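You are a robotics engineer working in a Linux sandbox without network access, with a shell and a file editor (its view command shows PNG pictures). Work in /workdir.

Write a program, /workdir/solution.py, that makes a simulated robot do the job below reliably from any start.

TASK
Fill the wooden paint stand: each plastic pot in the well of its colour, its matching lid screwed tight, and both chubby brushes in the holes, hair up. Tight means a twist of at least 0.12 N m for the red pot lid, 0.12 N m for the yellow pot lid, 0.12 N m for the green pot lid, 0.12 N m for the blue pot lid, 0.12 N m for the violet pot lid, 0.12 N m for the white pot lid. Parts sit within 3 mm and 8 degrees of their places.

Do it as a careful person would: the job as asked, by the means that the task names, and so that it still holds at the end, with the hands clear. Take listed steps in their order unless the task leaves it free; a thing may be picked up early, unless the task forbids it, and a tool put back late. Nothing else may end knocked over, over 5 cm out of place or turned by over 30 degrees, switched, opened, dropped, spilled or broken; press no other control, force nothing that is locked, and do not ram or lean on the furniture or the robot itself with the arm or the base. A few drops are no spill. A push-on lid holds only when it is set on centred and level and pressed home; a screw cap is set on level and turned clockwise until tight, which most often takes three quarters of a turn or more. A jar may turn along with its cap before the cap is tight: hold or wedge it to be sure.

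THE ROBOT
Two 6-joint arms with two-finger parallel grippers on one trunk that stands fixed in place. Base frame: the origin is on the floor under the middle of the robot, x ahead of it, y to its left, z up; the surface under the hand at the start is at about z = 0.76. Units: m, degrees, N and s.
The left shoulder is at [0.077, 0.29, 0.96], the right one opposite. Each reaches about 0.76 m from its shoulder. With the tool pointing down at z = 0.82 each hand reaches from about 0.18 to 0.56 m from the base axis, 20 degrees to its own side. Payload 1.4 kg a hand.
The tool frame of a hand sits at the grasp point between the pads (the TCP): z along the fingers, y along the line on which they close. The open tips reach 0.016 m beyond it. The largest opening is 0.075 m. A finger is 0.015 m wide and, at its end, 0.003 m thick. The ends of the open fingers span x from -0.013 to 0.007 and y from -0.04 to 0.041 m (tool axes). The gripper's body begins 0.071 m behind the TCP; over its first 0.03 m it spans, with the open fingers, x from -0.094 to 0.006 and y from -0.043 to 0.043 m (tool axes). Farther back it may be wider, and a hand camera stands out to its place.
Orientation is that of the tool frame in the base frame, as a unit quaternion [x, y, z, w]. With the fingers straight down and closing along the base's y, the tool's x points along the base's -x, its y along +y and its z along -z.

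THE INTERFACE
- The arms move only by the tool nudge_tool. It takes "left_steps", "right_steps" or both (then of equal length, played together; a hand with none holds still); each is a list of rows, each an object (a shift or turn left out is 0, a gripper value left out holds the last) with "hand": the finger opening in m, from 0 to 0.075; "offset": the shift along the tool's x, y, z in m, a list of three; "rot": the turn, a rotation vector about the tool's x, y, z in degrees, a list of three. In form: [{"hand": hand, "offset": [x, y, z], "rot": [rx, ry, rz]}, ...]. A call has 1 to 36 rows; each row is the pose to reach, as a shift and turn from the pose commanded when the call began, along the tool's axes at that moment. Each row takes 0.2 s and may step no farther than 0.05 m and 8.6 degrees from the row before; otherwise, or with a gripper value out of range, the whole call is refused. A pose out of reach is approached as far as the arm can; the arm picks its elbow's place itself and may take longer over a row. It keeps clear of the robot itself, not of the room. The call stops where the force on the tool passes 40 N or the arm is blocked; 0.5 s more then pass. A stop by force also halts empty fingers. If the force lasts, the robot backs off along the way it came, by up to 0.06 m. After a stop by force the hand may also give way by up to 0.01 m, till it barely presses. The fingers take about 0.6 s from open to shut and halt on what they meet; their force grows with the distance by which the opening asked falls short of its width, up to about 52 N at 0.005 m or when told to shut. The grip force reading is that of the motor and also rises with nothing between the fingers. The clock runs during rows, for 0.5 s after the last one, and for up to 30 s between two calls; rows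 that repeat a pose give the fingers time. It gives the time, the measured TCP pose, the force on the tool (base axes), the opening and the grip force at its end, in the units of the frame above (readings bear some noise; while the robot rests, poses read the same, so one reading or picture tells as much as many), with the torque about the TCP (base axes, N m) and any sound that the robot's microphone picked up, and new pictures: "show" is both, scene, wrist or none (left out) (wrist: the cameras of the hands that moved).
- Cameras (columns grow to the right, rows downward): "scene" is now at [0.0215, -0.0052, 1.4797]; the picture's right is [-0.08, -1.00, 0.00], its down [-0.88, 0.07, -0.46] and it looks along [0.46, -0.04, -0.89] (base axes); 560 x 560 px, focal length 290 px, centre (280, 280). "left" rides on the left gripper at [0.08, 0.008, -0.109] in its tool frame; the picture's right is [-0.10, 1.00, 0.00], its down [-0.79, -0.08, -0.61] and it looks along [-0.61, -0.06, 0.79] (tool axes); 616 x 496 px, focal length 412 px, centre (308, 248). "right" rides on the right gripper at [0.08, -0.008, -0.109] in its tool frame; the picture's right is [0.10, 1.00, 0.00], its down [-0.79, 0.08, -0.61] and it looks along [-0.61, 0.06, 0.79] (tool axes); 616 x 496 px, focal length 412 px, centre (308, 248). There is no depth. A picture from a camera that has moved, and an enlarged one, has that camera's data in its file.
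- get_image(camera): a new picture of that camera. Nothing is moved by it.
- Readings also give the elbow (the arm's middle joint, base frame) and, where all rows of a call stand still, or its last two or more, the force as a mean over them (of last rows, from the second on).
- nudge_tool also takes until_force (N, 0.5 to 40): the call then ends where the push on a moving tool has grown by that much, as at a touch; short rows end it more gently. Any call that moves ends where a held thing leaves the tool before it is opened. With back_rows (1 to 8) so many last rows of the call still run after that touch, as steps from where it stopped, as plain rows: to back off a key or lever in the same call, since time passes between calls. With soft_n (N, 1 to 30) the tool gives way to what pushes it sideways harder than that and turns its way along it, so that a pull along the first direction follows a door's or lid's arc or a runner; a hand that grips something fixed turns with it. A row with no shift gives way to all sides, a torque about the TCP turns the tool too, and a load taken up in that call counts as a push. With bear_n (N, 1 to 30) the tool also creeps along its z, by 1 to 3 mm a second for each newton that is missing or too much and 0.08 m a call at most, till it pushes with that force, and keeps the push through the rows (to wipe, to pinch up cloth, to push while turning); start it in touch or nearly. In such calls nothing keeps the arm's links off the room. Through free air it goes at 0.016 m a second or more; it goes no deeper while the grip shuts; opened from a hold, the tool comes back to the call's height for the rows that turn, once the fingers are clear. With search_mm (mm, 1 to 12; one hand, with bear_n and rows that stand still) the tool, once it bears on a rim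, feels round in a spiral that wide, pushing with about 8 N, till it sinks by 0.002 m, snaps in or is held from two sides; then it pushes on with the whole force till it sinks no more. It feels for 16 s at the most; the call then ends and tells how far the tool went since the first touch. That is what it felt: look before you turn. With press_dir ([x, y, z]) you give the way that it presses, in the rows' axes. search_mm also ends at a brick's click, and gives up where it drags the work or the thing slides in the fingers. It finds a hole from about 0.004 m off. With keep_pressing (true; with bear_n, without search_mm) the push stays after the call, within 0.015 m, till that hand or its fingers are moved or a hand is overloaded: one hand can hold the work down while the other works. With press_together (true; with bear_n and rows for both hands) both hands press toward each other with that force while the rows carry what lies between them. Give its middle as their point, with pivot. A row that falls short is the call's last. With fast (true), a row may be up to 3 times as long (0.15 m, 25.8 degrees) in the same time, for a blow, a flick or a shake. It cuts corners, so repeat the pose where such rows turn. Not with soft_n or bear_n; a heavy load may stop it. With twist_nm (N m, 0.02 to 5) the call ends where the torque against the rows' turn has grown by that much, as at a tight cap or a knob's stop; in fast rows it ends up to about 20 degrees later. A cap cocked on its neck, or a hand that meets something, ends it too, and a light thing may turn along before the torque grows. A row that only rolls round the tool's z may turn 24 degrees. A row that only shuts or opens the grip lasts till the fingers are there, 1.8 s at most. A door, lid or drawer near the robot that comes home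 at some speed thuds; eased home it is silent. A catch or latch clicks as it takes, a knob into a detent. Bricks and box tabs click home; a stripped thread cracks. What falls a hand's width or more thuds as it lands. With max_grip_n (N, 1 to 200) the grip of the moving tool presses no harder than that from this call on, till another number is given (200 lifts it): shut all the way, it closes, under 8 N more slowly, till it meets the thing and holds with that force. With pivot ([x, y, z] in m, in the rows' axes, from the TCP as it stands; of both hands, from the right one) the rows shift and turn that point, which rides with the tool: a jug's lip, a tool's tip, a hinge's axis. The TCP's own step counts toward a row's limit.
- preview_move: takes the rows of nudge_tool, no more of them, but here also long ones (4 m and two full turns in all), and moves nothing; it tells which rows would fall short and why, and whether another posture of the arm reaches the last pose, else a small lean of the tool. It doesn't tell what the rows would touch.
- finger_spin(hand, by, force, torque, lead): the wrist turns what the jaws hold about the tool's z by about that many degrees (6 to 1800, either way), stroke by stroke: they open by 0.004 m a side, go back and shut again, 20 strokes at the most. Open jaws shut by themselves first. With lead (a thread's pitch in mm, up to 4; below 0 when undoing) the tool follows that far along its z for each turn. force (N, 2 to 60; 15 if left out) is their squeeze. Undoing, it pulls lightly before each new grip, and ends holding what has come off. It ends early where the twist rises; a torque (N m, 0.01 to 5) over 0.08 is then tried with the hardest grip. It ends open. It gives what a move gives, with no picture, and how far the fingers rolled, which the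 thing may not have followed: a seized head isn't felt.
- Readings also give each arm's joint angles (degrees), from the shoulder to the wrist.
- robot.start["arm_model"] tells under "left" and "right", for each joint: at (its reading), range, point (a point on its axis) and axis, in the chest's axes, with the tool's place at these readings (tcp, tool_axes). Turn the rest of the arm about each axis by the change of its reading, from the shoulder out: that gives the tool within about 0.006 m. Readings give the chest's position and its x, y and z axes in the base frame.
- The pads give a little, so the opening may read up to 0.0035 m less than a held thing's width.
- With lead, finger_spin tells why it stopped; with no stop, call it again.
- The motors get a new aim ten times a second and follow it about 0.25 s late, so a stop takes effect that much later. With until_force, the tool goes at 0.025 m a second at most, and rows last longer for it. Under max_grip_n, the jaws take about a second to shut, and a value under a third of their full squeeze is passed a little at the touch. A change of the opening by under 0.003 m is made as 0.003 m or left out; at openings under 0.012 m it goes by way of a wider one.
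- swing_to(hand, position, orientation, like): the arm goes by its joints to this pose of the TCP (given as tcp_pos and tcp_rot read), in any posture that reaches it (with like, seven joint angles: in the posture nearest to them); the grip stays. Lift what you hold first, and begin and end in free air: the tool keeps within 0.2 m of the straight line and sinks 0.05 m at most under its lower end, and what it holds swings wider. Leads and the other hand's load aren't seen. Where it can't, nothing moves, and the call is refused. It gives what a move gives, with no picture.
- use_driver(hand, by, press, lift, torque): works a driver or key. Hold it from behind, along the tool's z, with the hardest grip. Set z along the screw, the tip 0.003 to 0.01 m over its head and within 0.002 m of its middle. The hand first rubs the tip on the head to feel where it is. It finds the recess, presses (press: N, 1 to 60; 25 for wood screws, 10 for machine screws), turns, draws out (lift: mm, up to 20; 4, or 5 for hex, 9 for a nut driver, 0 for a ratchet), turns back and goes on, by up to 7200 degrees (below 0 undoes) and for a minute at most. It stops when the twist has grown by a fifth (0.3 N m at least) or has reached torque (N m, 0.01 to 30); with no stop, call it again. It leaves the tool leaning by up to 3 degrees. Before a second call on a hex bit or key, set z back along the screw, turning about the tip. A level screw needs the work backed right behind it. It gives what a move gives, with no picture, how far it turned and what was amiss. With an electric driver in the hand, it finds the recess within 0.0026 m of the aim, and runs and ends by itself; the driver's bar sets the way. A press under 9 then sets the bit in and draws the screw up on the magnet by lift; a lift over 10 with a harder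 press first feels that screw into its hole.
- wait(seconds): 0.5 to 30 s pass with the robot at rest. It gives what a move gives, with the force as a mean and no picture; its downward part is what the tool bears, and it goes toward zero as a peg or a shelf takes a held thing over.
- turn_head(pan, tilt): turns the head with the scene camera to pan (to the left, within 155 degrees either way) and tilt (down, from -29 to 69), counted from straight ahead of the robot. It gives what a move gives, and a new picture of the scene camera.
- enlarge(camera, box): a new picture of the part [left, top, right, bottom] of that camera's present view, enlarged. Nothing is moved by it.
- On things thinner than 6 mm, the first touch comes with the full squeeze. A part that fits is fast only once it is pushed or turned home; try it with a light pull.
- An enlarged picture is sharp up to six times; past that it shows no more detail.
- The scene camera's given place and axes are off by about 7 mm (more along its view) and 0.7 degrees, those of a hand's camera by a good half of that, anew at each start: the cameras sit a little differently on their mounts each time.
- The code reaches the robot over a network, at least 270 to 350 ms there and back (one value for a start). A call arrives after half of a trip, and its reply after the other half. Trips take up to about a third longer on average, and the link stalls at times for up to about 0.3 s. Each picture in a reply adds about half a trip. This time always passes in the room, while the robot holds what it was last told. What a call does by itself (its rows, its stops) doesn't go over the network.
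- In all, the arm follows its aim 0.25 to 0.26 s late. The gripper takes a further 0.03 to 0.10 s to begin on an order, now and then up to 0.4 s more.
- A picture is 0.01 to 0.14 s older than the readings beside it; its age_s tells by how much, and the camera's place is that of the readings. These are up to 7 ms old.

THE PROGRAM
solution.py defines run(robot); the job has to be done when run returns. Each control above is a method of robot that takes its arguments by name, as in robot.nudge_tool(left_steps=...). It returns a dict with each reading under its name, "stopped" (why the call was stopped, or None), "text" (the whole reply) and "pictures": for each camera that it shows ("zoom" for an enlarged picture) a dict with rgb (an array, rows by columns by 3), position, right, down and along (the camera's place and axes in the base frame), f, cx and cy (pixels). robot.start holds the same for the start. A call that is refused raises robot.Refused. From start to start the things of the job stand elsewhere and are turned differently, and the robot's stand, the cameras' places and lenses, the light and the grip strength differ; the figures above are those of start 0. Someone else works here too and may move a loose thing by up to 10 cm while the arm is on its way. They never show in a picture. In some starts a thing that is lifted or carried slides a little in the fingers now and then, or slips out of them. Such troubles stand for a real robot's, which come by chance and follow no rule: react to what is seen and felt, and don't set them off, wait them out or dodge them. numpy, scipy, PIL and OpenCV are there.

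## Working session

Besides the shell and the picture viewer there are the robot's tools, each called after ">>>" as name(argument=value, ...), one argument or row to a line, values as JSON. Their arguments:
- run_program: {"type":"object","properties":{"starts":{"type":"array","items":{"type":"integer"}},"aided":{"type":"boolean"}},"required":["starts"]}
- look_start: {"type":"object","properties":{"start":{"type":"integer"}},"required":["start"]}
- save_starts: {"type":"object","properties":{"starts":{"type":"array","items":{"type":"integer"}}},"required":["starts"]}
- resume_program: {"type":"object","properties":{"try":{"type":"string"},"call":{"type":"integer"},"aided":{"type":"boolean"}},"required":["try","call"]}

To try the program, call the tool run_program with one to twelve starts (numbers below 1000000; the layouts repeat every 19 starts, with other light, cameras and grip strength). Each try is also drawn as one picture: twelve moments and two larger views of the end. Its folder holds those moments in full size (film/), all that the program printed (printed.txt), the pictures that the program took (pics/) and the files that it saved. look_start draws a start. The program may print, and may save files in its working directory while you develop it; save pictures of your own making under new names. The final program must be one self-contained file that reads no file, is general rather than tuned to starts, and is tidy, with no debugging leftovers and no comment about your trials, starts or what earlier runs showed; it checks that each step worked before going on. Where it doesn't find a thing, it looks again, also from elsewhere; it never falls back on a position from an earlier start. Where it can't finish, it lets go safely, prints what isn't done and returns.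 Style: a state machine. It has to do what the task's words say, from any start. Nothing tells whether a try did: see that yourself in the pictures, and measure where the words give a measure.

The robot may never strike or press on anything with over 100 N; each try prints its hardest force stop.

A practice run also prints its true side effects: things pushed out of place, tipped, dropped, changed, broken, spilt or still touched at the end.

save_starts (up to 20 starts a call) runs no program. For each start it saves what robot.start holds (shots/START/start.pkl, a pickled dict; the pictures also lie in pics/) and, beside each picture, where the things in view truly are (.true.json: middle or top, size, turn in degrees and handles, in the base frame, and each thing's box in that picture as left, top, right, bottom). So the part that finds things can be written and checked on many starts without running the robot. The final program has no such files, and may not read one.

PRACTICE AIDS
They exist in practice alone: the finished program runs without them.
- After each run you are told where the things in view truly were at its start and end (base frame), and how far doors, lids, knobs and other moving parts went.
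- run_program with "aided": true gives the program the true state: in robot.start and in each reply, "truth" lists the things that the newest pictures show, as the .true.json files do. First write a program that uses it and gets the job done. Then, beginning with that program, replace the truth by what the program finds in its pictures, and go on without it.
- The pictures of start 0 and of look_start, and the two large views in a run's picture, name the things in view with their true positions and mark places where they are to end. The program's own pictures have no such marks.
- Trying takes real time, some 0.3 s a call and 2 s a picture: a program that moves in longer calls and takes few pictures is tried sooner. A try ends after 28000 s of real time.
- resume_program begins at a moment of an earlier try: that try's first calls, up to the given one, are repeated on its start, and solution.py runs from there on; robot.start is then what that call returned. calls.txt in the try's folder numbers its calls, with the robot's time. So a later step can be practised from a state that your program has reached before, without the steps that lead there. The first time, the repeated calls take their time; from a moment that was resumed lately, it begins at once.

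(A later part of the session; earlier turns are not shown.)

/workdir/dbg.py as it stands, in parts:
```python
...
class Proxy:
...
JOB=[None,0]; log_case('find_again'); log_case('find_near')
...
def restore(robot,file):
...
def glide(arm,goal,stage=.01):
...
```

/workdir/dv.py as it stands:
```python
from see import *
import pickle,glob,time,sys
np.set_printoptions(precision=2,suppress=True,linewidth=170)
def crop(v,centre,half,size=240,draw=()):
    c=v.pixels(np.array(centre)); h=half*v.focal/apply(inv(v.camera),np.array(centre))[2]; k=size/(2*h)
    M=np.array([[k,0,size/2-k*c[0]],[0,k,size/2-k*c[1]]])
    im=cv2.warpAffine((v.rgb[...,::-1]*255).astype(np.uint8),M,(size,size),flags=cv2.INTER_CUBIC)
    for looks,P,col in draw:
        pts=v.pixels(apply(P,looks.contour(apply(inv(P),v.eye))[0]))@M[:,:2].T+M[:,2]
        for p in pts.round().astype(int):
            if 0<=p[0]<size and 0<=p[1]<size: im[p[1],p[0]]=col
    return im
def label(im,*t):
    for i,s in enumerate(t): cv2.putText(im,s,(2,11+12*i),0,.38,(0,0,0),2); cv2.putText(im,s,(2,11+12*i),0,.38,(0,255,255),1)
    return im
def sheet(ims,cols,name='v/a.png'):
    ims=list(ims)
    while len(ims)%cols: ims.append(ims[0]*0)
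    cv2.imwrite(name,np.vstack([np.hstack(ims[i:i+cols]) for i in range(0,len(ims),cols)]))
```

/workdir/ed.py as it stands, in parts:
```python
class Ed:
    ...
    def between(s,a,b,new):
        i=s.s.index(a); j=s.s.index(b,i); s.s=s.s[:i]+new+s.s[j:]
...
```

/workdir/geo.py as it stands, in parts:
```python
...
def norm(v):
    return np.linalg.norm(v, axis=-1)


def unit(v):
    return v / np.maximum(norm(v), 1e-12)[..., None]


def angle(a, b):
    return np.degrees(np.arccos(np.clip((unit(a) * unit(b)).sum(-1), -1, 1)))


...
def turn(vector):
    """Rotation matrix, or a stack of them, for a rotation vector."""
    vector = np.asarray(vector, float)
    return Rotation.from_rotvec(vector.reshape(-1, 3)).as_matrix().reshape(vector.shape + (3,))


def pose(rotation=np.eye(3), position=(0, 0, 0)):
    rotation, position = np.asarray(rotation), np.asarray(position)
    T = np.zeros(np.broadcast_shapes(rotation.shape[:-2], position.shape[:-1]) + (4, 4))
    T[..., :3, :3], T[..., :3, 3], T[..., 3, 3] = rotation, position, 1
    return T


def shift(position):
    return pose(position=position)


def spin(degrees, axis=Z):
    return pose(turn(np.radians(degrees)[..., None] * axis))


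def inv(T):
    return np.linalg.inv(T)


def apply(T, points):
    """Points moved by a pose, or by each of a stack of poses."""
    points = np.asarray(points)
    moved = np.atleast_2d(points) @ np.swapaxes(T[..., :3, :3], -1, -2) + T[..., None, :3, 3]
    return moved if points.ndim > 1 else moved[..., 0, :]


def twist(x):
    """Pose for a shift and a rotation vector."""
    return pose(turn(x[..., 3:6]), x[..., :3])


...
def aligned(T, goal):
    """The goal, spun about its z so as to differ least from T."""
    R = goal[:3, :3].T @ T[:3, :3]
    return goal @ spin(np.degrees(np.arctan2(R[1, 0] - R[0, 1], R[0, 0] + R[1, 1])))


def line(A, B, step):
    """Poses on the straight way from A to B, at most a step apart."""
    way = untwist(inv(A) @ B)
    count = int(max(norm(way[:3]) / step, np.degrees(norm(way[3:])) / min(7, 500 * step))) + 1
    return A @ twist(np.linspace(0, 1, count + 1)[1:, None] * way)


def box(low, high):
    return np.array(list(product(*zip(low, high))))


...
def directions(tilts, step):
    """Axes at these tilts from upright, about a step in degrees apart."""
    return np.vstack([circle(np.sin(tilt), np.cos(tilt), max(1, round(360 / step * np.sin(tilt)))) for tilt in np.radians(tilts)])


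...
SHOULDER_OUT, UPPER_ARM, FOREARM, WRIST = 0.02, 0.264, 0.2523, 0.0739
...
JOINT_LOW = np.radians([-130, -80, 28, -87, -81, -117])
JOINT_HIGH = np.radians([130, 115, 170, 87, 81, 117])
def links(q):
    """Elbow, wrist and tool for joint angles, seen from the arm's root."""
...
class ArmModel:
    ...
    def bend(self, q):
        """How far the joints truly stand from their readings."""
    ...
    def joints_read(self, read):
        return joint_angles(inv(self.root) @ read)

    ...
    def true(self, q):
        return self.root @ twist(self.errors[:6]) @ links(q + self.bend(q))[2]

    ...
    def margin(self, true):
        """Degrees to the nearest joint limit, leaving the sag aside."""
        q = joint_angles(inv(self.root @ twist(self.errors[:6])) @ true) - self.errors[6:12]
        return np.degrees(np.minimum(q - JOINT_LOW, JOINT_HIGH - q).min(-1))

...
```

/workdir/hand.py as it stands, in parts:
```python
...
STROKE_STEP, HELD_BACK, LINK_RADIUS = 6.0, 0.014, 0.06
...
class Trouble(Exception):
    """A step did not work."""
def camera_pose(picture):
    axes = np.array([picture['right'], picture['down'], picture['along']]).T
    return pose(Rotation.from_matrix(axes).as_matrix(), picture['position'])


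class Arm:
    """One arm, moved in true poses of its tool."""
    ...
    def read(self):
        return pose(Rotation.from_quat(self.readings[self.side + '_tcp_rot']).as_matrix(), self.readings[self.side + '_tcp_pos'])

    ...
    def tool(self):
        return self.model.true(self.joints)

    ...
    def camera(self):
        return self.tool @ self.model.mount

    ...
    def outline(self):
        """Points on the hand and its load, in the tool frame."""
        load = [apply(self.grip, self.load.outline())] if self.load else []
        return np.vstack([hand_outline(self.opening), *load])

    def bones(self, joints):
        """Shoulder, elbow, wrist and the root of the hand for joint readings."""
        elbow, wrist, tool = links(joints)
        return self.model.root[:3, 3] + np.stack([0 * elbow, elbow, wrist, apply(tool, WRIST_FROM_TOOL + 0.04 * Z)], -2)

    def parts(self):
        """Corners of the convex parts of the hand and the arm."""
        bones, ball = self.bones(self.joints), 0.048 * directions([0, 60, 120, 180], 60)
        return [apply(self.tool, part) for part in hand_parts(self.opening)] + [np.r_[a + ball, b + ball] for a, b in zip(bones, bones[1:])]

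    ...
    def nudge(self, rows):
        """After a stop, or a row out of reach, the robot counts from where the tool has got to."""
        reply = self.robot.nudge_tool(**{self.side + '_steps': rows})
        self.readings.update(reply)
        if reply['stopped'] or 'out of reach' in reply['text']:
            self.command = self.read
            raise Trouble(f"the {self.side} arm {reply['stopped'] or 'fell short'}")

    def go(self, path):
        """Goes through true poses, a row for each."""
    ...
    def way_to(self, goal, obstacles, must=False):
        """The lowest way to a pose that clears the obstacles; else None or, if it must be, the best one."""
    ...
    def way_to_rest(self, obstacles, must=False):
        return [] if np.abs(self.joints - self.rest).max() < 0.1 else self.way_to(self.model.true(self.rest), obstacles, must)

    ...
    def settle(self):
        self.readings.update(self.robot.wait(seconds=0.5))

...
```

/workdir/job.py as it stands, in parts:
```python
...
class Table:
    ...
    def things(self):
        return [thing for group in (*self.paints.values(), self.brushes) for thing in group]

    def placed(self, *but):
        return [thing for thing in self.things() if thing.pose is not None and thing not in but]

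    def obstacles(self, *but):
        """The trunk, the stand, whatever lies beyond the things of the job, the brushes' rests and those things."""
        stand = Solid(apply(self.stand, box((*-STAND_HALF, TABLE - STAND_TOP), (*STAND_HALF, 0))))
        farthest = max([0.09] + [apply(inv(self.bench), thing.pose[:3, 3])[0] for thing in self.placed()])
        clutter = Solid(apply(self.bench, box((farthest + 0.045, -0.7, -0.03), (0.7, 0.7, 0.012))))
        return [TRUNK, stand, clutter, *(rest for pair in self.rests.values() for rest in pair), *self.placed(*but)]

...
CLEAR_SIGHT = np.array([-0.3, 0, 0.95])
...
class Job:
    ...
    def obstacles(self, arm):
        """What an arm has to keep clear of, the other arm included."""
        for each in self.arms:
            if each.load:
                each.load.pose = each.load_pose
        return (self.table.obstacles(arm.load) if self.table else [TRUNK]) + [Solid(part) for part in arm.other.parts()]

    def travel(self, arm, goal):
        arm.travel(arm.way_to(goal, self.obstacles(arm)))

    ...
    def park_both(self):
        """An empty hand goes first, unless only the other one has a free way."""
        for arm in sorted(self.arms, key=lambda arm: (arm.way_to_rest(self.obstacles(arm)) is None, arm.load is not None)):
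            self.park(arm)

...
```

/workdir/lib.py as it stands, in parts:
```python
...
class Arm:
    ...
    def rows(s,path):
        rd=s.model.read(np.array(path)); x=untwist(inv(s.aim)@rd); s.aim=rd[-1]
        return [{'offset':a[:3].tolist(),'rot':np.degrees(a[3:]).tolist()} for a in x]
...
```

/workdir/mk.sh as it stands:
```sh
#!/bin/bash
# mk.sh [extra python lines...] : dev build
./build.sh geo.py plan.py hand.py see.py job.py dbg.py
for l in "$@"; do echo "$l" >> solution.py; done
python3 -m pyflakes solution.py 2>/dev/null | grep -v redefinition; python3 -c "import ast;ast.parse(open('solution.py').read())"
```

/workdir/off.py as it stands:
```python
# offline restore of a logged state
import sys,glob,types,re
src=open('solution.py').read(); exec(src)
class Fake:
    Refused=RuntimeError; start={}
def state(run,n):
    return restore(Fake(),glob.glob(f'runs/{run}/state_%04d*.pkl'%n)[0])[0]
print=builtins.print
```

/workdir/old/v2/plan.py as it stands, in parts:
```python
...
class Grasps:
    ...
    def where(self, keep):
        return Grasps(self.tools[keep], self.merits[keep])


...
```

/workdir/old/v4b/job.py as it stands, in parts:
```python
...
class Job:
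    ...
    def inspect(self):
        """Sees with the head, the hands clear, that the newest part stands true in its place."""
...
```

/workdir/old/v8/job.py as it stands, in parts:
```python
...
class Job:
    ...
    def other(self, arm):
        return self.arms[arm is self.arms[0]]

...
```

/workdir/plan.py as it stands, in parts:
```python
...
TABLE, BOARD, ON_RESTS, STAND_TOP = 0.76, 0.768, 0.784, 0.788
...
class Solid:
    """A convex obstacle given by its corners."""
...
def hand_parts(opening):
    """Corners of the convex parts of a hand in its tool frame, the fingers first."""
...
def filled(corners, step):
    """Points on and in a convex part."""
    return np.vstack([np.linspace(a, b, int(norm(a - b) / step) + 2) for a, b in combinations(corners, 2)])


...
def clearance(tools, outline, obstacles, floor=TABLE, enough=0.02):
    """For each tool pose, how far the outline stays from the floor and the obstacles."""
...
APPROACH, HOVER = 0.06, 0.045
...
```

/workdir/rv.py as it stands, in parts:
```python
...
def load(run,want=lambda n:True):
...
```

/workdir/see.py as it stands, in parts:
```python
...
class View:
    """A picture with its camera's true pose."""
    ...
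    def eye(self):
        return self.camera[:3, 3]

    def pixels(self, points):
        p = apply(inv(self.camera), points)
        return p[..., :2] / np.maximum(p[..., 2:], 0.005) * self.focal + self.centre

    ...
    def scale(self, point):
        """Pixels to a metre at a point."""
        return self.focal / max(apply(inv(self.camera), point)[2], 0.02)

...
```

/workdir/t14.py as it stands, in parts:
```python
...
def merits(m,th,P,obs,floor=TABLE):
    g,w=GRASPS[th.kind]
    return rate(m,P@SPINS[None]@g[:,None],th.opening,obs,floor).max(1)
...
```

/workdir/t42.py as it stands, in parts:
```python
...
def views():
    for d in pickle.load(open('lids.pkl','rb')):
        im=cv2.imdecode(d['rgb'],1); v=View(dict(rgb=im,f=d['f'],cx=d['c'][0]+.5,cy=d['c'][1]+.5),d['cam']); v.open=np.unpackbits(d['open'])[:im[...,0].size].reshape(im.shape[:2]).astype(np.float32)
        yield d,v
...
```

```bash
cd /workdir && python3 rv.py 057_start137 1376 1379 1396 1399 1418 1421
```

```text
(no output)
```

View /workdir/v/a.png

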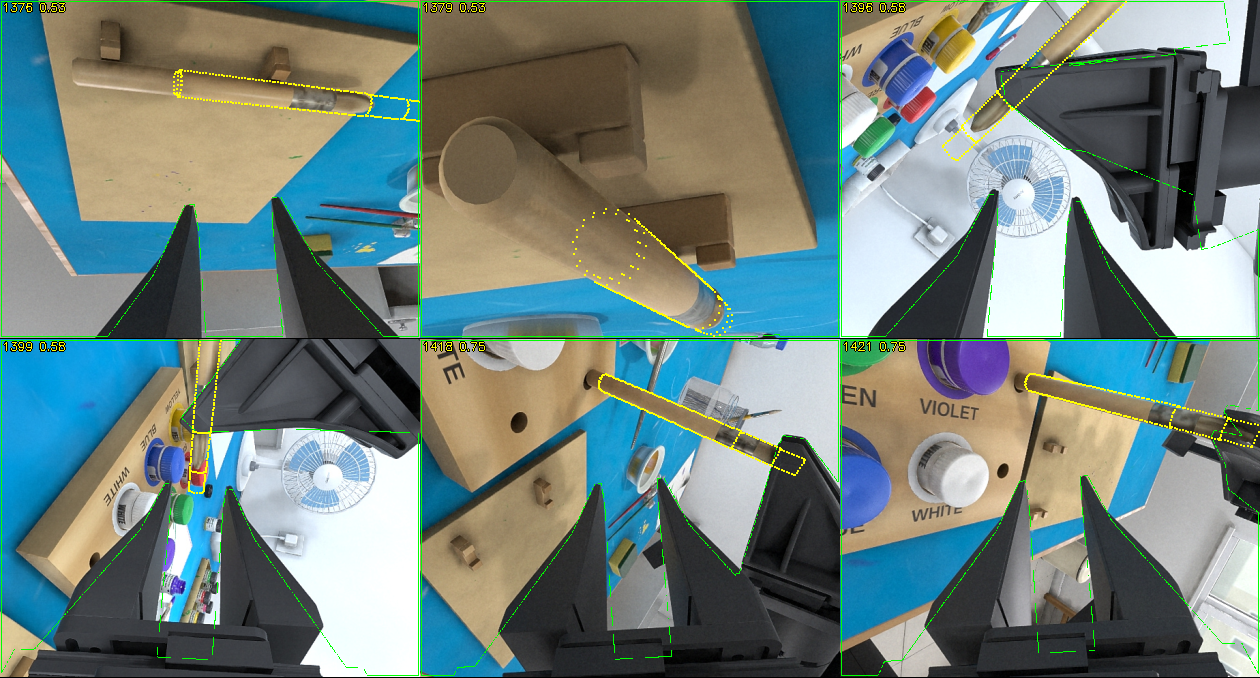

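```bash
cd /workdir && cat > t61.py <<'EOF'
exec(open('off.py').read())
from dv import sheet,label
ims=[]
for s in (0,3):
    S=pickle.load(open(f'shots/{s}/start.pkl','rb'))
    R=types.SimpleNamespace(start=S); J=Job(R); pic=S['pictures']['scene']; v=View(pic,camera_pose(pic))
    k=2.2; im=cv2.resize(pic['rgb'][...,::-1].copy(),None,fx=k,fy=k)
    for a in J.arms:
        a.model.errors=a.model.MEAN*0
        for p in a.parts()[4:]:
            cv2.polylines(im,[cv2.convexHull((v.pixels(p)*k).round().astype(np.int32))],True,(0,255,0),1)
        q=a.joints; e,w,t=links(q); yaw=turn(q[0]*Z); d=yaw@turn((q[1]+q[2])*Y)
        b=a.model.root[:3,3]+np.array([e,e-0.06*d[:,0],w])
        cv2.polylines(im,[(v.pixels(b)*k).round().astype(np.int32)],False,(0,0,255),2)
        print(norm(e-0.06*d[:,0]+.245*d[:,2]-w))
    ims.append(im[250:1100])
cv2.imwrite('v/a.png',np.vstack(ims[:1]))
np.set_printoptions(precision=0,suppress=True,linewidth=170)
J=state('056_start146',860); a=J.arms[0]; b=a.bones(a.joints); q=a.joints
e,w,t=links(q); d=turn(q[0]*Z)@turn((q[1]+q[2])*Y); tube=a.model.root[:3,3]+np.linspace(e-0.06*d[:,0],w,30)
for n,p in zip('f1 f2 f3 f4 palm motor stalk cam'.split(),hand_parts(a.opening)):
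    print(n,'%.0f'%(1e3*norm(apply(a.read,filled(p,.005))[:,None]-tube).min()),'low %.0f'%(1e3*apply(a.tool,p)[:,2].min()))
print(np.degrees(a.model.joints_read(a.command)),a.readings['left_joint angles'],a.readings['left_force'])
for t in J.table.placed(): print(t,t.pose[:3,3]*1e3)
EOF
python3 t61.py
```

```text
6.0134326163061766e-05
6.01343261630711e-05
6.0134326162983446e-05
6.0134326163043755e-05
f1 160 low 881
f2 159 low 827
f3 110 low 858
f4 109 low 788
palm 75 low 795
motor 36 low 813
stalk 52 low 872
cam 54 low 893
[-12.  55. 113.  88.  82. -81.] [12.1, 55.6, 0.0, 112.6, 88.2, 8.5, 80.1] [0.7, -0.2, 1.0]
red jar [496. -19. 794.]
green jar [495. -84. 794.]
violet jar [ 495. -149.  794.]
yellow jar [331.   2. 969.]
blue pot [504. 143. 787.]
blue lid [ 455. -431.  774.]
white pot [359. 170. 787.]
white lid [ 396. -447.  774.]
chubby brush [427.  90. 785.]
chubby brush [ 407. -287.  786.]
```

View /workdir/v/a.png

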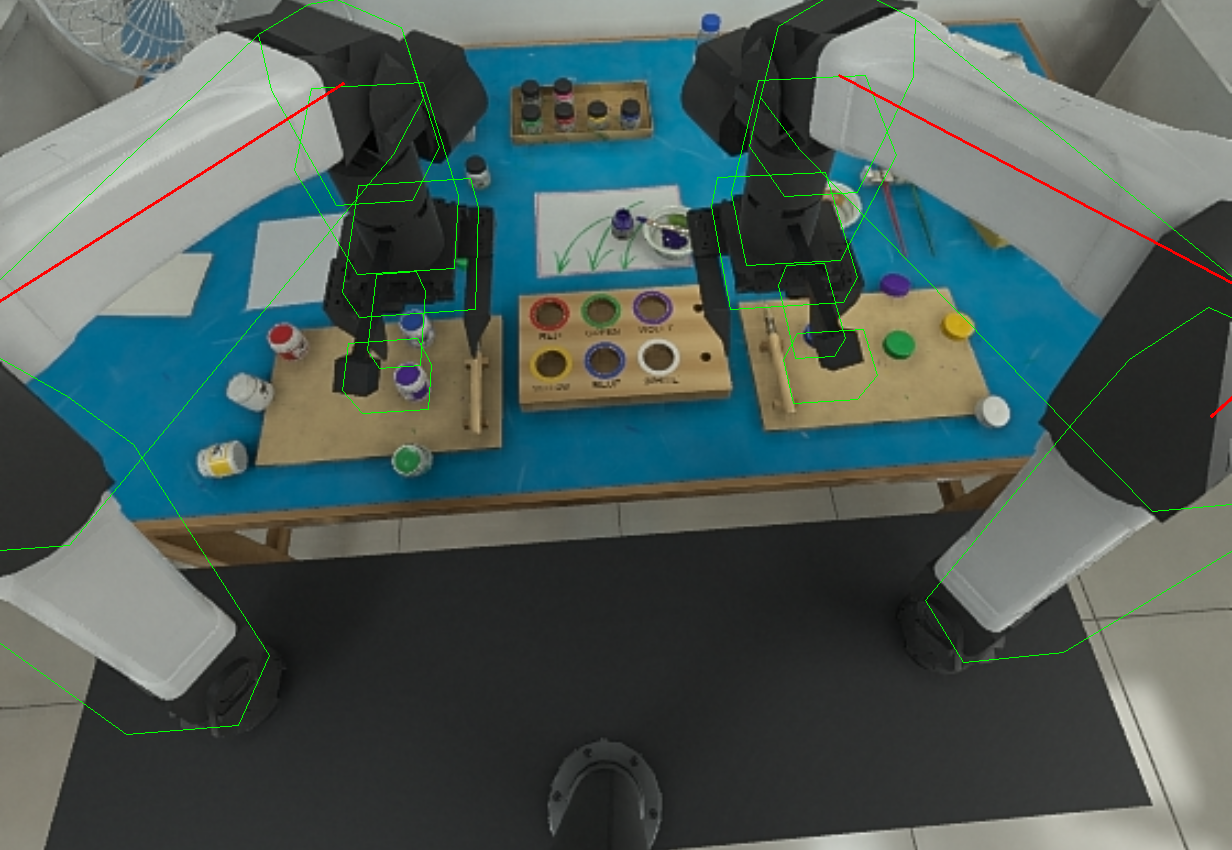

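```bash
cd /workdir && cat > x9.py <<'EOF'
def run(robot):
    J=Job(Proxy(robot)); J.off=np.zeros(3); JOB[0]=J; L,R=J.arms; out=[]
    def to(a,q):
        q=np.radians(q); q0=a.joints; a.go(a.model.true(np.linspace(q0,q,int(np.degrees(abs(q-q0).max())/4)+2)))
    to(L,[5,0,90,30,-75,0])
    for q in ([0,15,90,75,0,0],[0,15,90,-15,0,0],[10,25,100,55,50,60],[-10,10,110,0,-50,-60]):
        to(R,q); R.settle()
        w=R.bones(R.joints)[3]
        c=L.camera[:3,3]
        # aim the left camera at the right wrist
        best=None
        for q5 in range(-80,-20,5):
            for q4 in range(-60,80,5):
                for q6 in range(-110,111,10):
                    qq=np.radians([5,0,90,q4,q5,q6]); C=L.model.true(qq)@L.model.mount
                    e=angle(C[:3,:3]@unit(CLEAR_SIGHT*[0,0,1]+[0,-.2,0]),w-C[:3,3])+.05*np.degrees(abs(qq-L.joints).max())
                    if best is None or e<best[0]: best=e,np.degrees(qq)
        to(L,best[1]); L.settle()
        out.append(dict(q=[a.joints for a in J.arms],scene=robot.turn_head(pan=-35,tilt=40)['pictures']['scene'],left=robot.get_image(camera='left')['pictures']['left'],cam=L.camera))
    pickle.dump(out,open('wrist.pkl','wb'))
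EOF
./mk.sh "$(cat x9.py)"
```

```text
(no output)
```

>>> run_program(
  starts=[0],
  aided=true,
)

```text
start 0: the program ran to its end; ended at 75 s after 26 calls; force stops 0; side effects: none; picture: runs/058_start0/film.png
truly, at the start (base frame, m): red paint pot middle [0.444, 0.357, 0.787], turned 78.0 degrees; yellow paint pot middle [0.299, 0.411, 0.778], turned -172.0 degrees; green paint pot middle [0.281, 0.196, 0.783], turned -61.0 degrees; blue paint pot middle [0.451, 0.202, 0.787], turned 30.0 degrees; violet paint pot middle [0.378, 0.202, 0.787], turned 129.0 degrees; white paint pot middle [0.381, 0.393, 0.783], turned 105.0 degrees; chubby paintbrush middle [0.386, 0.127, 0.784], turned -90.0 degrees; chubby paintbrush middle [0.383, -0.238, 0.784], turned -89.0 degrees; red pot lid middle [0.472, -0.318, 0.774], turned -3.0 degrees; yellow pot lid middle [0.413, -0.477, 0.774], turned -79.0 degrees; green pot lid middle [0.392, -0.396, 0.774], turned -107.0 degrees; blue pot lid middle [0.414, -0.3, 0.774], turned -133.0 degrees; violet pot lid middle [0.482, -0.417, 0.772], turned 2.0 degrees; white pot lid middle [0.295, -0.483, 0.771], turned 77.0 degrees; paint pot board middle [0.385, 0.24, 0.771], turned -90.0 degrees; paint stand middle [0.415, -0.05, 0.774], turned -90.0 degrees
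truly, at the end (base frame, m): red paint pot middle [0.444, 0.357, 0.787], turned 78.0 degrees; yellow paint pot middle [0.299, 0.411, 0.778], turned -172.0 degrees; blue paint pot middle [0.451, 0.202, 0.787], turned 30.0 degrees; violet paint pot middle [0.378, 0.202, 0.787], turned 129.0 degrees; white paint pot middle [0.381, 0.393, 0.783], turned 105.0 degrees; chubby paintbrush middle [0.386, 0.127, 0.784], turned -90.0 degrees; chubby paintbrush middle [0.383, -0.238, 0.784], turned -89.0 degrees; red pot lid middle [0.472, -0.318, 0.774], turned -3.0 degrees; yellow pot lid middle [0.413, -0.477, 0.774], turned -79.0 degrees; green pot lid middle [0.392, -0.396, 0.774], turned -107.0 degrees; blue pot lid middle [0.414, -0.3, 0.774], turned -133.0 degrees; violet pot lid middle [0.482, -0.417, 0.772], turned 2.0 degrees; white pot lid middle [0.295, -0.483, 0.771], turned 77.0 degrees; wide flat paintbrush middle [0.563, -0.169, 0.794], turned 64.0 degrees; spare mixing cup middle [0.61, -0.355, 0.775], turned -50.0 degrees; mixing cup middle [0.582, -0.136, 0.775], turned -91.0 degrees
```

```bash
cd /workdir && cat > t62.py <<'EOF'
exec(open('off.py').read())
from dv import sheet,label
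S=pickle.load(open(f'shots/0/start.pkl','rb')); J=Job(types.SimpleNamespace(start=S)); a=J.arms[1]
W=pickle.load(open('runs/058_start0/wrist.pkl','rb')); ims=[]
def frames(q):
    e,w,t=links(q); yaw=turn(q[0]*Z)
    return [a.model.root@pose(yaw@turn(p*Y),o) for p,o in ((q[1],SHOULDER_OUT*yaw[:,0]),(q[1]+q[2],e),(q[1:4].sum(),w))]
for c in ('scene','left'):
  for o in W:
    pic=o[c]; v=View(pic,camera_pose(pic) if c=='scene' else o['cam']); q=o['q'][1]; q=q+a.model.bend(q)
    up,fo,ha=frames(q); T=a.model.read(q)
    mid=v.pixels(apply(ha,[-0.02,0,0.06])); r=0.17*v.scale(ha[:3,3]); k=200/r
    M=np.array([[k,0,200-k*mid[0]],[0,k,200-k*mid[1]]]); im=cv2.warpAffine(pic['rgb'][...,::-1].copy(),M,(400,400),flags=cv2.INTER_CUBIC)
    im=(255*(im/255)**.6).astype(np.uint8)
    def draw(P,col):
        px=((v.pixels(P)-mid)*k+200).round().astype(int)
        for i,j in combinations(range(8),2):
            if bin(i^j).count('1')==1: cv2.line(im,tuple(px[i]),tuple(px[j]),col,1)
    for p in hand_parts(.075)[4:]: draw(apply(T,p),(0,255,0))
    draw(apply(ha,box((-.095,-.03,.04),(-.03,.03,.105))),(0,0,255))
    draw(apply(fo,box((-.09,-.035,0),(-.03,.035,.275))),(255,0,255))
    ims.append(im)
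sheet(ims,4)
EOF
python3 t62.py
```

```text
(no output)
```

View /workdir/v/a.png

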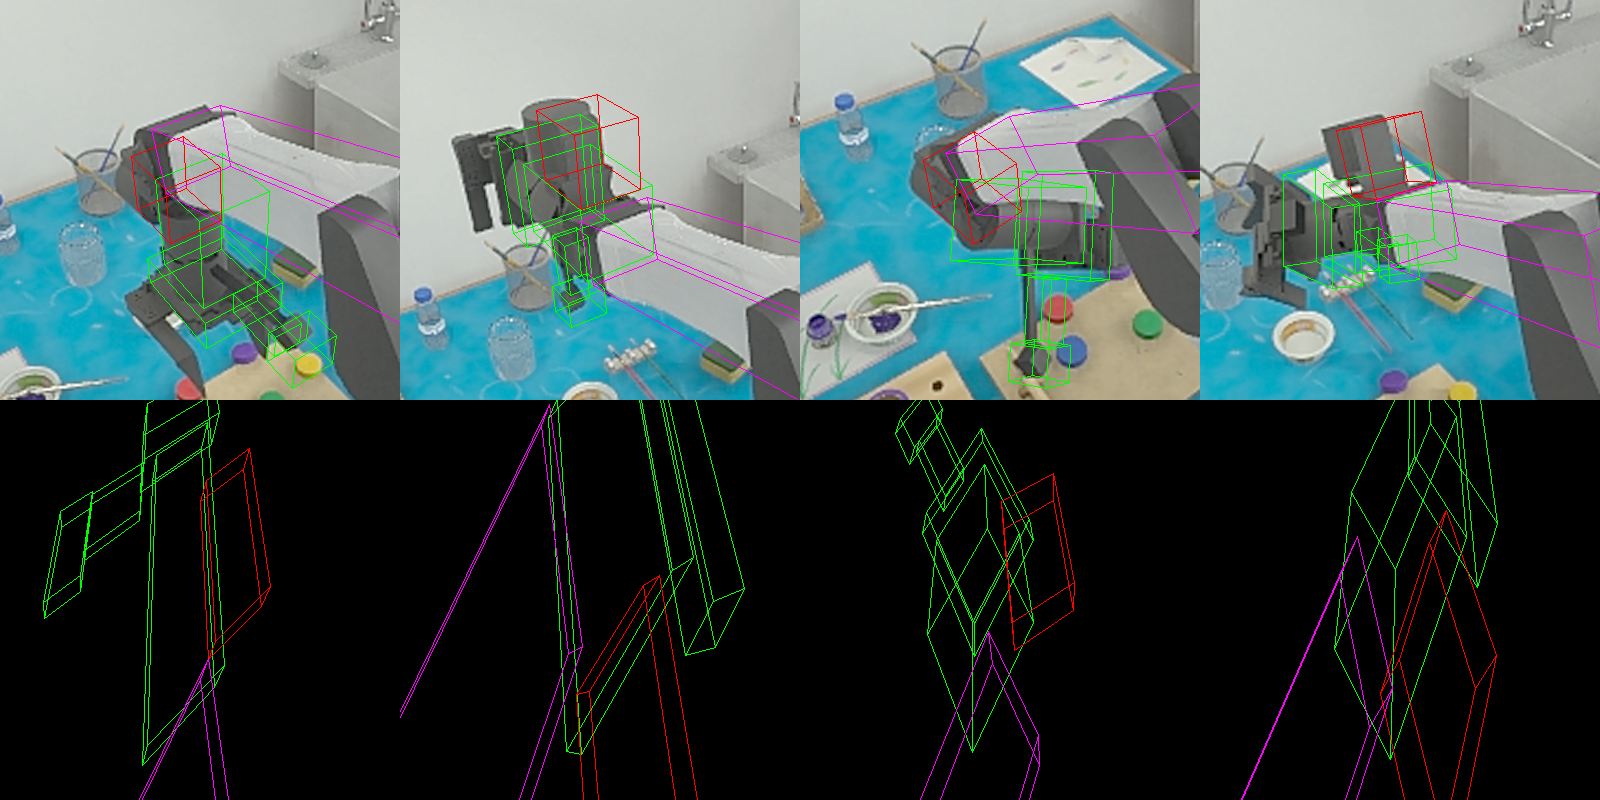

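```bash
cd /workdir && python3 - <<'EOF'
from ed import Ed
with Ed('geo.py') as e:
    e('''def joint_angles(T):''','''def link_frames(q):
    """Poses of the upper arm, the forearm and the wrist for joint angles, seen from the arm's root."""
    yaw, (elbow, wrist, _) = turn(q[..., :1] * Z), links(q)
    pitches = np.cumsum(q[..., 1:4], -1)
    return [pose(yaw @ turn(pitches[..., i, None] * Y), joint) for i, joint in enumerate((SHOULDER_OUT * yaw[..., 0], elbow, wrist))]


def joint_angles(T):''')
    e('''    def joints(self, true):''','''    def frames(self, true):
        """The true poses of the links when the tool has this true pose."""
        root = self.root @ twist(self.errors[:6])
        return [root @ frame for frame in link_frames(joint_angles(inv(root) @ true))]

    def joints(self, true):''')
with Ed('plan.py') as e:
    e('''# ---------------------------------------------------------------- grasps
''','''# Middle lines of the upper arm, the cranked forearm and the wrist with its motor, each in its link's frame.
BONES = [np.array(bone) for bone in ([(0, 0, 0.05), (0, 0, UPPER_ARM)], [(0, 0, 0), (-0.06, 0, 0), (-0.06, 0, 0.245)],
                                     [(0, 0, 0), (0, 0, WRIST), (-0.06, 0, WRIST)])]
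LINK_RADIUS = 0.048


def link_parts(frames):
    """Corners of the convex parts of an arm."""
    ball = LINK_RADIUS * directions([0, 45, 90, 135, 180], 45)
    return [apply(frame, np.r_[a + ball, b + ball]) for frame, bone in zip(frames, BONES) for a, b in zip(bone, bone[1:])]


def link_clearance(frames, obstacles, floor=TABLE, enough=0.02):
    """For each posture of an arm, how far its links stay from the floor and the obstacles."""
    lines = [np.linspace(bone[:-1], bone[1:], 8).reshape(-1, 3) for bone in BONES]
    return np.min([clearance(frame, points, obstacles, floor, enough + LINK_RADIUS) for frame, points in zip(frames, lines)], 0) - LINK_RADIUS


# ---------------------------------------------------------------- grasps
''')
    e('''    merits[keep] = np.where((gap > 0.002) & (tip_gap > 0.001), merit, -np.inf)
''','''    link_gap = link_clearance(model.frames(tools[keep]), obstacles, floor)
    merits[keep] = np.where((gap > 0.002) & (tip_gap > 0.001) & (link_gap > 0.005), merit, -np.inf)
''')
with Ed('hand.py') as e:
    e('''STROKE_STEP, HELD_BACK, LINK_RADIUS = 6.0, 0.014, 0.06''','''STROKE_STEP, HELD_BACK = 6.0, 0.014''')
    e.between('    def bones(self, joints):','    def nudge(self, rows):','''    def parts(self):
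        """Corners of the convex parts of the hand and the arm."""
        return [apply(self.tool, part) for part in hand_parts(self.opening)] + link_parts(self.model.frames(self.tool))

    def room(self, tools, obstacles, floor=TABLE, enough=0.02):
        """For each tool pose, how far the arm, the hand and its load stay from some obstacles."""
        return np.minimum(clearance(tools, self.outline(), obstacles, floor, enough),
                          link_clearance(self.model.frames(tools), obstacles, floor, enough))

''')
EOF
sed -n 78,95p hand.py; cat ed.py; ./mk.sh; cat > t58.py <<'EOF'
exec(open('off.py').read())
np.set_printoptions(precision=0,suppress=True,linewidth=170)
for run,n in [('056_start137',1428),('056_start145',1469),('056_start145',1482),('056_start146',860),('053_start124',1438),('051_start120',1725),('049_start105',1509),('049_start110',1449)]:
    J=state(run,n); print(run,n,end=' ')
    for a in J.arms:
        o=[Solid(p) for p in a.other.parts()]; F=a.model.frames(a.tool[None])
        print('|',a.side,'hand-arm %.0f link-arm %.0f link-table %.0f'%tuple(1e3*x[0] for x in (clearance(a.tool[None],a.outline(),o,0,.1),link_clearance(F,o,0,.1),link_clearance(F,J.table.obstacles(a.load),BOARD,.1))),end=' ')
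    print()
EOF
python3 t58.py
```

```text
        return np.minimum(clearance(tools, self.outline(), obstacles, floor, enough),
                          link_clearance(self.model.frames(tools), obstacles, floor, enough))

    def nudge(self, rows):
        """After a stop, or a row out of reach, the robot counts from where the tool has got to."""
        reply = self.robot.nudge_tool(**{self.side + '_steps': rows})
        self.readings.update(reply)
        if reply['stopped'] or 'out of reach' in reply['text']:
            self.command = self.read
            raise Trouble(f"the {self.side} arm {reply['stopped'] or 'fell short'}")

    def go(self, path):
        """Goes through true poses, a row for each."""
        aims = [self.command]
        for aim in self.model.read(np.clip(self.model.joints(path), JOINT_LOW, JOINT_HIGH)):
            aims.extend(line(aims[-1], aim, 0.04))
        for first in range(1, len(aims), 24):
            part = np.array(aims[first:first + 24])
class Ed:
    def __init__(s,f): s.f=f; s.s=open(f).read()
    def __enter__(s): return s
    def __call__(s,a,b):
        assert s.s.count(a)==1,(s.f,s.s.count(a),a)
        s.s=s.s.replace(a,b)
    def between(s,a,b,new):
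        i=s.s.index(a); j=s.s.index(b,i); s.s=s.s[:i]+new+s.s[j:]
    def __exit__(s,*e):
        if e[0] is None: open(s.f,'w').write(s.s)
056_start137 1428 | left hand-arm 28 link-arm -8 link-table 34 | right hand-arm -2 link-arm 46 link-table 56 
056_start145 1469 | left hand-arm 11 link-arm -11 link-table 64 | right hand-arm 17 link-arm -14 link-table 66 
056_start145 1482 | left hand-arm 13 link-arm -10 link-table 64 | right hand-arm 14 link-arm -10 link-table 66 
056_start146 860 | left hand-arm 72 link-arm 100 link-table -9 | right hand-arm 66 link-arm 100 link-table 73 
053_start124 1438 | left hand-arm 25 link-arm -23 link-table 38 | right hand-arm -12 link-arm 71 link-table 50 
051_start120 1725 | left hand-arm 12 link-arm 0 link-table 47 | right hand-arm 17 link-arm 3 link-table 59 
049_start105 1509 | left hand-arm 8 link-arm 3 link-table 61 | right hand-arm 11 link-arm -0 link-table 40 
049_start110 1449 | left hand-arm 100 link-arm 100 link-table 37 | right hand-arm 100 link-arm 100 link-table 72 
```

```bash
cd /workdir && python3 - <<'EOF'
from ed import Ed
with Ed('job.py') as e:
    e('''            places = places[clearance(places @ tool, giver.outline(), obstacles, BOARD) > 0.015]
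''','''            places = places[giver.room(places @ tool, obstacles, BOARD) > 0.015]
''')
    e.between('''        for i, j in zip(*np.unravel_index(np.argsort(-totals, axis=None)[:1000], totals.shape)):''','''        else:
            raise Trouble(f'the hands cannot meet''','''        for i, j in zip(*np.unravel_index(np.argsort(-totals, axis=None)[:1000], totals.shape)):
            way = aims[i, j] @ shift([0 * Z, -APPROACH * Z])
            if np.isfinite(totals[i, j]) and taker.model.margin(way[1]) > -5 and taker.room(way, obstacles, BOARD).min() > 0.018:
                if taker.room(way, [Solid(part) for part in link_parts(giver.model.frames(places[i] @ held))]).min() > 0.018:
                    break
''')
EOF
./mk.sh; cat > dry.py <<'EOF'
# planning dry run with perfect tracking and no pictures
exec(open(sys.argv[1] if (sys:=__import__('sys')) and False else 'off.py').read())
import inspect
np.set_printoptions(precision=0,suppress=True,linewidth=170)
def print(*a): OUT.append(' '.join(map(str,a)))
OUT=[]
class V:
    def __init__(s,arm): s.camera=arm.camera; s.eye=s.camera[:3,3]
    def behind(s,*a): return s
    def of(s,*a): return s
def nudge(arm,rows):
    if 'hand' in rows[0]:
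        if rows[0]['hand']: arm.readings[arm.side+'_grip_width']=rows[0]['hand']
        else: arm.readings[arm.side+'_grip_width']-=.016
    else:
        arm.readings[arm.side+'_tcp_pos']=arm.command[:3,3]; arm.readings[arm.side+'_tcp_rot']=Rotation.from_matrix(arm.command[:3,:3]).as_quat()
    JOB[0].robot.n+=1
Arm.nudge=nudge; Arm.fits=lambda a,t:True; Arm.settle=lambda a:None; Arm.release=_release; Arm.press=lambda a,d:None
_go=Arm.go; WORST=[]
def go(arm,path):
    J=JOB[0]; path=np.array(path); F=arm.model.frames(path); o=[Solid(p) for p in arm.other.parts()]
    g=min(link_clearance(F,o+J.table.obstacles(arm.load),BOARD,.03).min(),clearance(path,arm.outline(),o[8:],0,.03).min())
    who=[f.function for f in inspect.stack()[1:8] if f.function not in('g','travel','<lambda>','<genexpr>')][:3]
    h=clearance(path,arm.outline(),o[:8],0,.03).min() if 'travel' in [f.function for f in inspect.stack()[1:3]] else 1
    WORST.append((g,h,who))
    if g<.009 or h<.006: print('TIGHT links %.0f hands %.0f'%(g*1e3,h*1e3),arm.side,J.task,who)
    _go(arm,path)
Arm.go=go
Job.look=lambda J,arm,around=None:V(arm); Job.look_down=lambda J,a:V(J.arms[0])
Job.find_resting=lambda J,v,t:True
def find_held(J,v,h,l,fan=93): h.load.pose=h.load_pose; return .9 if RNG.random()<.7 else .4
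Job.find_held=find_held
def anchor(J,v): return np.eye(4)
Job.anchor=anchor
fit=lambda *a,**k:(None,1,0); find_standing=lambda v,p:p.pose; find_home=lambda v,t,h:(h,.9); find_near=lambda v,t,g,*a:(g,.9)
Job.feel_end=lambda J,a:None
def insert(J,arm,goal,d,b): arm.glide(aligned(arm.load_pose,goal)@inv(arm.grip)); return True
Job.insert=insert
def wring(J,arm,helper):
    axis,start=arm.load_pose,arm.aim; arm.go(axis@spin(-np.arange(0,151,10.))@inv(axis)@start); return True
Job.wring=wring
def survey(J): J.park_both(); return J.choose
Job.survey=survey
COUNT=Counter()
for nm in ('meet','pick_up','set_down'):
    def mk(f,nm):
        def g(*a,**k): COUNT[nm]+=1; return f(*a,**k)
        return g
    setattr(Job,nm,mk(getattr(Job,nm),nm))
for run in sys.argv[1:]:
    RNG=np.random.default_rng(0); OUT.clear(); WORST.clear(); COUNT.clear(); t0=time.time()
    J,st=restore(Fake(),sorted(glob.glob(f'runs/{run}/state_*_stage_pot.pkl'))[0]); JOB[0]=J
    for t in J.table.things():
        if t.pose is None: J.troubles[t if t.kind=='brush' else t.colour]=9
    J.run(J.choose)
    builtins.print(run,'done',len(J.done),dict(COUNT),'worst %.0f'%(1e3*min(w[0] for w in WORST)),'%.0f s'%(time.time()-t0))
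    for l in OUT:
        if l.startswith(('TIGHT','trouble','not done')): builtins.print('    ',l[:150])
    sys.stdout.flush()
EOF
export OMP_NUM_THREADS=1 OPENBLAS_NUM_THREADS=1; (timeout 500 python3 dry.py 056_start137 056_start146 > a.txt 2>&1 &  timeout 500 python3 dry.py 056_start145 053_start124 > b.txt 2>&1; wait); cat a.txt b.txt
```

```text
056_start137 done 8 {'pick_up': 20, 'meet': 8, 'set_down': 12} worst 13 98 s
056_start146 done 8 {'pick_up': 15, 'set_down': 7, 'meet': 6} worst 28 80 s
056_start145 done 8 {'pick_up': 19, 'set_down': 11, 'meet': 6} worst 27 90 s
     TIGHT links 30 hands 5 right red ['measure_load', 'seat_jar', 'run']
     TIGHT links 30 hands 5 right red ['park', 'park', 'measure_load']
053_start124 done 8 {'pick_up': 18, 'meet': 7, 'set_down': 10} worst 17 92 s
     TIGHT links 30 hands 2 left violet ['measure_load', 'seat_jar', 'run']
     TIGHT links 30 hands 2 left violet ['park', 'park', 'measure_load']
```

```bash
cd /workdir && python3 - <<'EOF'
from ed import Ed
with Ed('hand.py') as e:
    e.between('    def way_to(self, goal, obstacles, must=False):','    def travel(self, path):','''    def way_to(self, goal, obstacles, spare=0):
        """The lowest way to a pose that clears the obstacles well; else the best one, or None if that has not so much to spare."""
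        outline, start = self.outline(), self.aim

        def gaps(poses):
            return self.room(np.r_[poses, shift(-0.008 * Z) @ poses], obstacles).reshape(2, -1).min(0)

        def reached(poses):
            return np.clip(self.model.joints(poses), JOINT_LOW, JOINT_HIGH)

        def way(back, height):
            def raised(T):
                return shift(np.maximum(0, height - apply(T, outline)[..., 2].min(-1))[..., None] * Z) @ T

            first, last = raised(np.array([start, goal]) @ shift(-back * Z))
            a, b = reached(first), reached(last)
            across = self.model.true(np.linspace(a, b, int(np.degrees(np.abs(b - a).max()) / 4) + 2))
            return self.model.true(reached(np.vstack([line(start, first, 0.02), raised(across), line(last, goal, 0.02)])))

        ends = gaps(np.array([start, goal]))
        wanted = min(0.012, ends.min() - 0.001)
        short = norm(goal[:3, 3] - start[:3, 3]) < 0.08
        tried = []
        for back, height in product((0, APPROACH), [TABLE] * int(short) + [0.825, 0.86, 0.9, 0.94, 0.98]):
            path = way(back, height)
            tried.append((gaps(path).min(), path))
            if tried[-1][0] >= wanted:
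                break
        gap, path = max(tried, key=lambda entry: entry[0])
        return path if gap > min(spare, ends[0], max(ends[1], -0.002)) - 0.004 else None

''')
    e('''    def way_to_rest(self, obstacles, must=False):
        return [] if np.abs(self.joints - self.rest).max() < 0.1 else self.way_to(self.model.true(self.rest), obstacles, must)
''','''    def way_to_rest(self, obstacles, spare=0):
        return [] if np.abs(self.joints - self.rest).max() < 0.1 else self.way_to(self.model.true(self.rest), obstacles, spare)
''')
    e("self.way_to_rest(obstacles, True)","self.way_to_rest(obstacles, -np.inf)")
with Ed('job.py') as e:
    e("path = arm.way_to(tool, obstacles)","path = arm.way_to(tool, obstacles, 0.014)")
EOF
./mk.sh; export OMP_NUM_THREADS=1 OPENBLAS_NUM_THREADS=1
A="053_start124 053_start125 053_start126 053_start127 053_start128 053_start129 053_start130 053_start131 053_start132 053_start133"; B="053_start134 053_start135 056_start136 056_start137 056_start138 056_start139 056_start140 056_start141 056_start142"
nohup python3 dry.py $A > a.txt 2>&1 &
nohup python3 dry.py $B > b.txt 2>&1 &
sleep 570; cat a.txt b.txt
```

```text
053_start124 done 8 {'pick_up': 18, 'meet': 7, 'set_down': 10} worst 17 105 s
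053_start125 done 8 {'pick_up': 15, 'set_down': 7, 'meet': 6} worst 4 56 s
     TIGHT links 4 hands 1000 right white ['twirl', 'screw_lid', 'run']
     TIGHT links 4 hands 1000 right white ['move', 'twirl', 'screw_lid']
053_start126 done 8 {'pick_up': 19, 'set_down': 11, 'meet': 6} worst 17 65 s
053_start127 done 8 {'pick_up': 15, 'set_down': 7, 'meet': 6} worst 1 59 s
     TIGHT links 1 hands 1000 left chubby brush ['move', 'withdraw', 'release']
     TIGHT links 7 hands 30 left chubby brush ['park', 'park', 'inspect_brush']
053_start128 done 8 {'pick_up': 15, 'set_down': 7, 'meet': 6} worst 30 83 s
053_start129 done 8 {'pick_up': 15, 'meet': 8, 'set_down': 7} worst 25 65 s
053_start130 done 8 {'pick_up': 19, 'set_down': 11, 'meet': 8} worst 23 77 s
053_start131 done 8 {'pick_up': 15, 'set_down': 7, 'meet': 6} worst 18 56 s
053_start134 done 8 {'pick_up': 15, 'set_down': 7, 'meet': 7} worst 25 94 s
053_start135 done 8 {'pick_up': 17, 'set_down': 9, 'meet': 7} worst 4 65 s
     TIGHT links 7 hands 30 left chubby brush ['views_of_brush', 'plant_brush', 'run']
     TIGHT links 4 hands 15 left chubby brush ['park', 'park', 'views_of_brush']
056_start136 done 8 {'pick_up': 17, 'set_down': 9, 'meet': 7} worst 16 65 s
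056_start137 done 8 {'pick_up': 20, 'meet': 8, 'set_down': 12} worst 13 94 s
056_start138 done 8 {'pick_up': 15, 'set_down': 7, 'meet': 7} worst 4 73 s
     TIGHT links 4 hands 1000 right blue ['twirl', 'screw_lid', 'run']
     TIGHT links 4 hands 1000 right blue ['move', 'twirl', 'screw_lid']
     TIGHT links 4 hands 1000 right white ['twirl', 'screw_lid', 'run']
     TIGHT links 4 hands 1000 right white ['move', 'twirl', 'screw_lid']
056_start139 done 8 {'pick_up': 20, 'set_down': 12, 'meet': 8} worst 30 67 s
056_start140 done 8 {'pick_up': 14, 'set_down': 6, 'meet': 6} worst 25 52 s
056_start141 done 8 {'pick_up': 15, 'set_down': 7, 'meet': 6} worst 14 53 s
```

```bash
cd /workdir && sleep 100; tail -3 a.txt b.txt; python3 - <<'EOF'
from ed import Ed
with Ed('plan.py') as e:
    e("    link_gap = link_clearance(model.frames(tools[keep]), obstacles, floor)\n","    link_gap = np.min([link_clearance(model.frames(T), obstacles, floor) for T in (tools[keep], back)], 0)\n")
with Ed('dry.py') as e:
    e("arm.side,J.task,who)","arm.side,J.task,who[:2],min([(round(1e3*link_clearance(F,[x],0,.03).min()),i) for i,x in enumerate(o+J.table.obstacles(arm.load))]),round(1e3*link_clearance(F,[],BOARD,.03).min()),np.degrees(arm.model.joints(path[-1])))")
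EOF
./mk.sh; export OMP_NUM_THREADS=1 OPENBLAS_NUM_THREADS=1; (python3 dry.py 053_start125 053_start127 > a.txt 2>&1 & python3 dry.py 053_start135 > b.txt 2>&1; wait); cat a.txt b.txt
```

```text
053_start125 done 8 {'pick_up': 15, 'set_down': 7, 'meet': 6} worst 4 98 s
     TIGHT links 4 hands 1000 right white ['twirl', 'screw_lid'] (4, 24) 30 [ 53.  45. 112.  22.  -1.   5.]
     TIGHT links 4 hands 1000 right white ['move', 'twirl'] (4, 24) 30 [ 53.  45. 112.  22.  -1.   5.]
053_start127 done 8 {'pick_up': 15, 'set_down': 7, 'meet': 6} worst 19 50 s
053_start133 done 8 {'pick_up': 14, 'set_down': 6, 'meet': 8} worst 8 110 s
     TIGHT links 8 hands 1000 left green ['go2', 'glide', 'glide']
053_start135 done 8 {'pick_up': 17, 'set_down': 9, 'meet': 7} worst 4 98 s
     TIGHT links 7 hands 30 left chubby brush ['views_of_brush', 'plant_brush'] (7, 4) 30 [ -59.   29.  113.    2.  -45. -110.]
     TIGHT links 4 hands 15 left chubby brush ['park', 'park'] (4, 2) 30 [72.  9. 90. 81. -0. -0.]tail: option used in invalid context -- 3
```

```bash
cd /workdir && cat > t63.py <<'EOF'
import pickle,glob,sys,numpy as np
exec(open('off.py').read())
np.set_printoptions(precision=1,suppress=True,linewidth=170)
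C=[]
for d in sorted(glob.glob('runs/0[45]*_start*')):
    if int(d[5:8])<47 or not os.path.exists(d+'/cases.pkl'): continue
    cs=[c for c in pickle.load(open(d+'/cases.pkl','rb')) if c[3][0]=='brush' and c[6] and c[5][0] is not None]
    if not cs: continue
    V=pickle.load(open(d+'/views.pkl','rb'))
    for c in cs: C.append((d[5:],c,[V[n][:5] for n in c[1]]))
pickle.dump(C,open('brush.pkl','wb')); print(len(C))
for name,nv in product(('find_again','find_near'),(1,2)):
    cs=[(d,c) for d,c,_ in C if c[0]==name and len(c[1])==nv]
    al=np.array([abs((c[5][0][:3,3]-c[6][0])@c[5][0][:3,2])*1e3 for d,c in cs]); m=np.array([c[5][1] for d,c in cs])
    print(name,nv,len(cs),'along',np.percentile(al,[50,90,97,100]),'merit',np.percentile(m,[0,3,10,50])*100)
    for (d,c),a in zip(cs,al):
        if a>7:
            sl=[90-abs(90-angle(c[5][0][:3,2],cam[:3,3]-c[5][0][:3,3])) for cam in c[2]]
            print('    ',d,c[1],'along %.0f was %.0f m %.2f'%(a,(c[3][2][:3,3]-c[6][0])@c[5][0][:3,2]*1e3,c[5][1]),np.round(sl))
EOF
python3 t63.py
```

```text
474
find_again 1 139 along [  1.9   4.9  72.3 205.3] merit [18.4 23.1 55.  75.4]
     049_start101 [1722] along 84 was 82 m 0.20 [63.]
     049_start101 [1725] along 75 was 74 m 0.37 [53.]
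     049_start101 [1750] along 83 was 120 m 0.22 [61.]
     049_start101 [1754] along 86 was 87 m 0.20 [81.]
     049_start103 [1357] along 16 was -13 m 0.32 [82.]
     049_start103 [1380] along 12 was -13 m 0.18 [85.]
     049_start103 [1455] along 14 was -14 m 0.21 [70.]
     049_start104 [1698] along 57 was 69 m 0.32 [78.]
     049_start104 [1701] along 205 was -83 m 0.37 [39.]
find_again 2 125 along [ 1.7  3.8  4.9 45.9] merit [52.6 67.4 70.6 77.8]
     057_start137 [1379, 1376] along 46 was 2 m 0.53 [10. 60.]
find_near 1 26 along [ 2.5  5.4 15.8 28.5] merit [56.6 62.3 72.7 86.8]
     051_start116 [1285] along 12 was 0 m 0.79 [48.]
     057_start137 [1396] along 29 was 44 m 0.64 [85.]
find_near 2 184 along [ 1.5  2.5  4.6 28.8] merit [43.8 62.  72.4 81.7]
     051_start116 [1289, 1285] along 16 was 1 m 0.65 [ 4. 45.]
     057_start137 [1399, 1396] along 29 was 44 m 0.58 [90. 87.]
     057_start137 [1418, 1421] along 10 was 27 m 0.75 [78. 69.]
```

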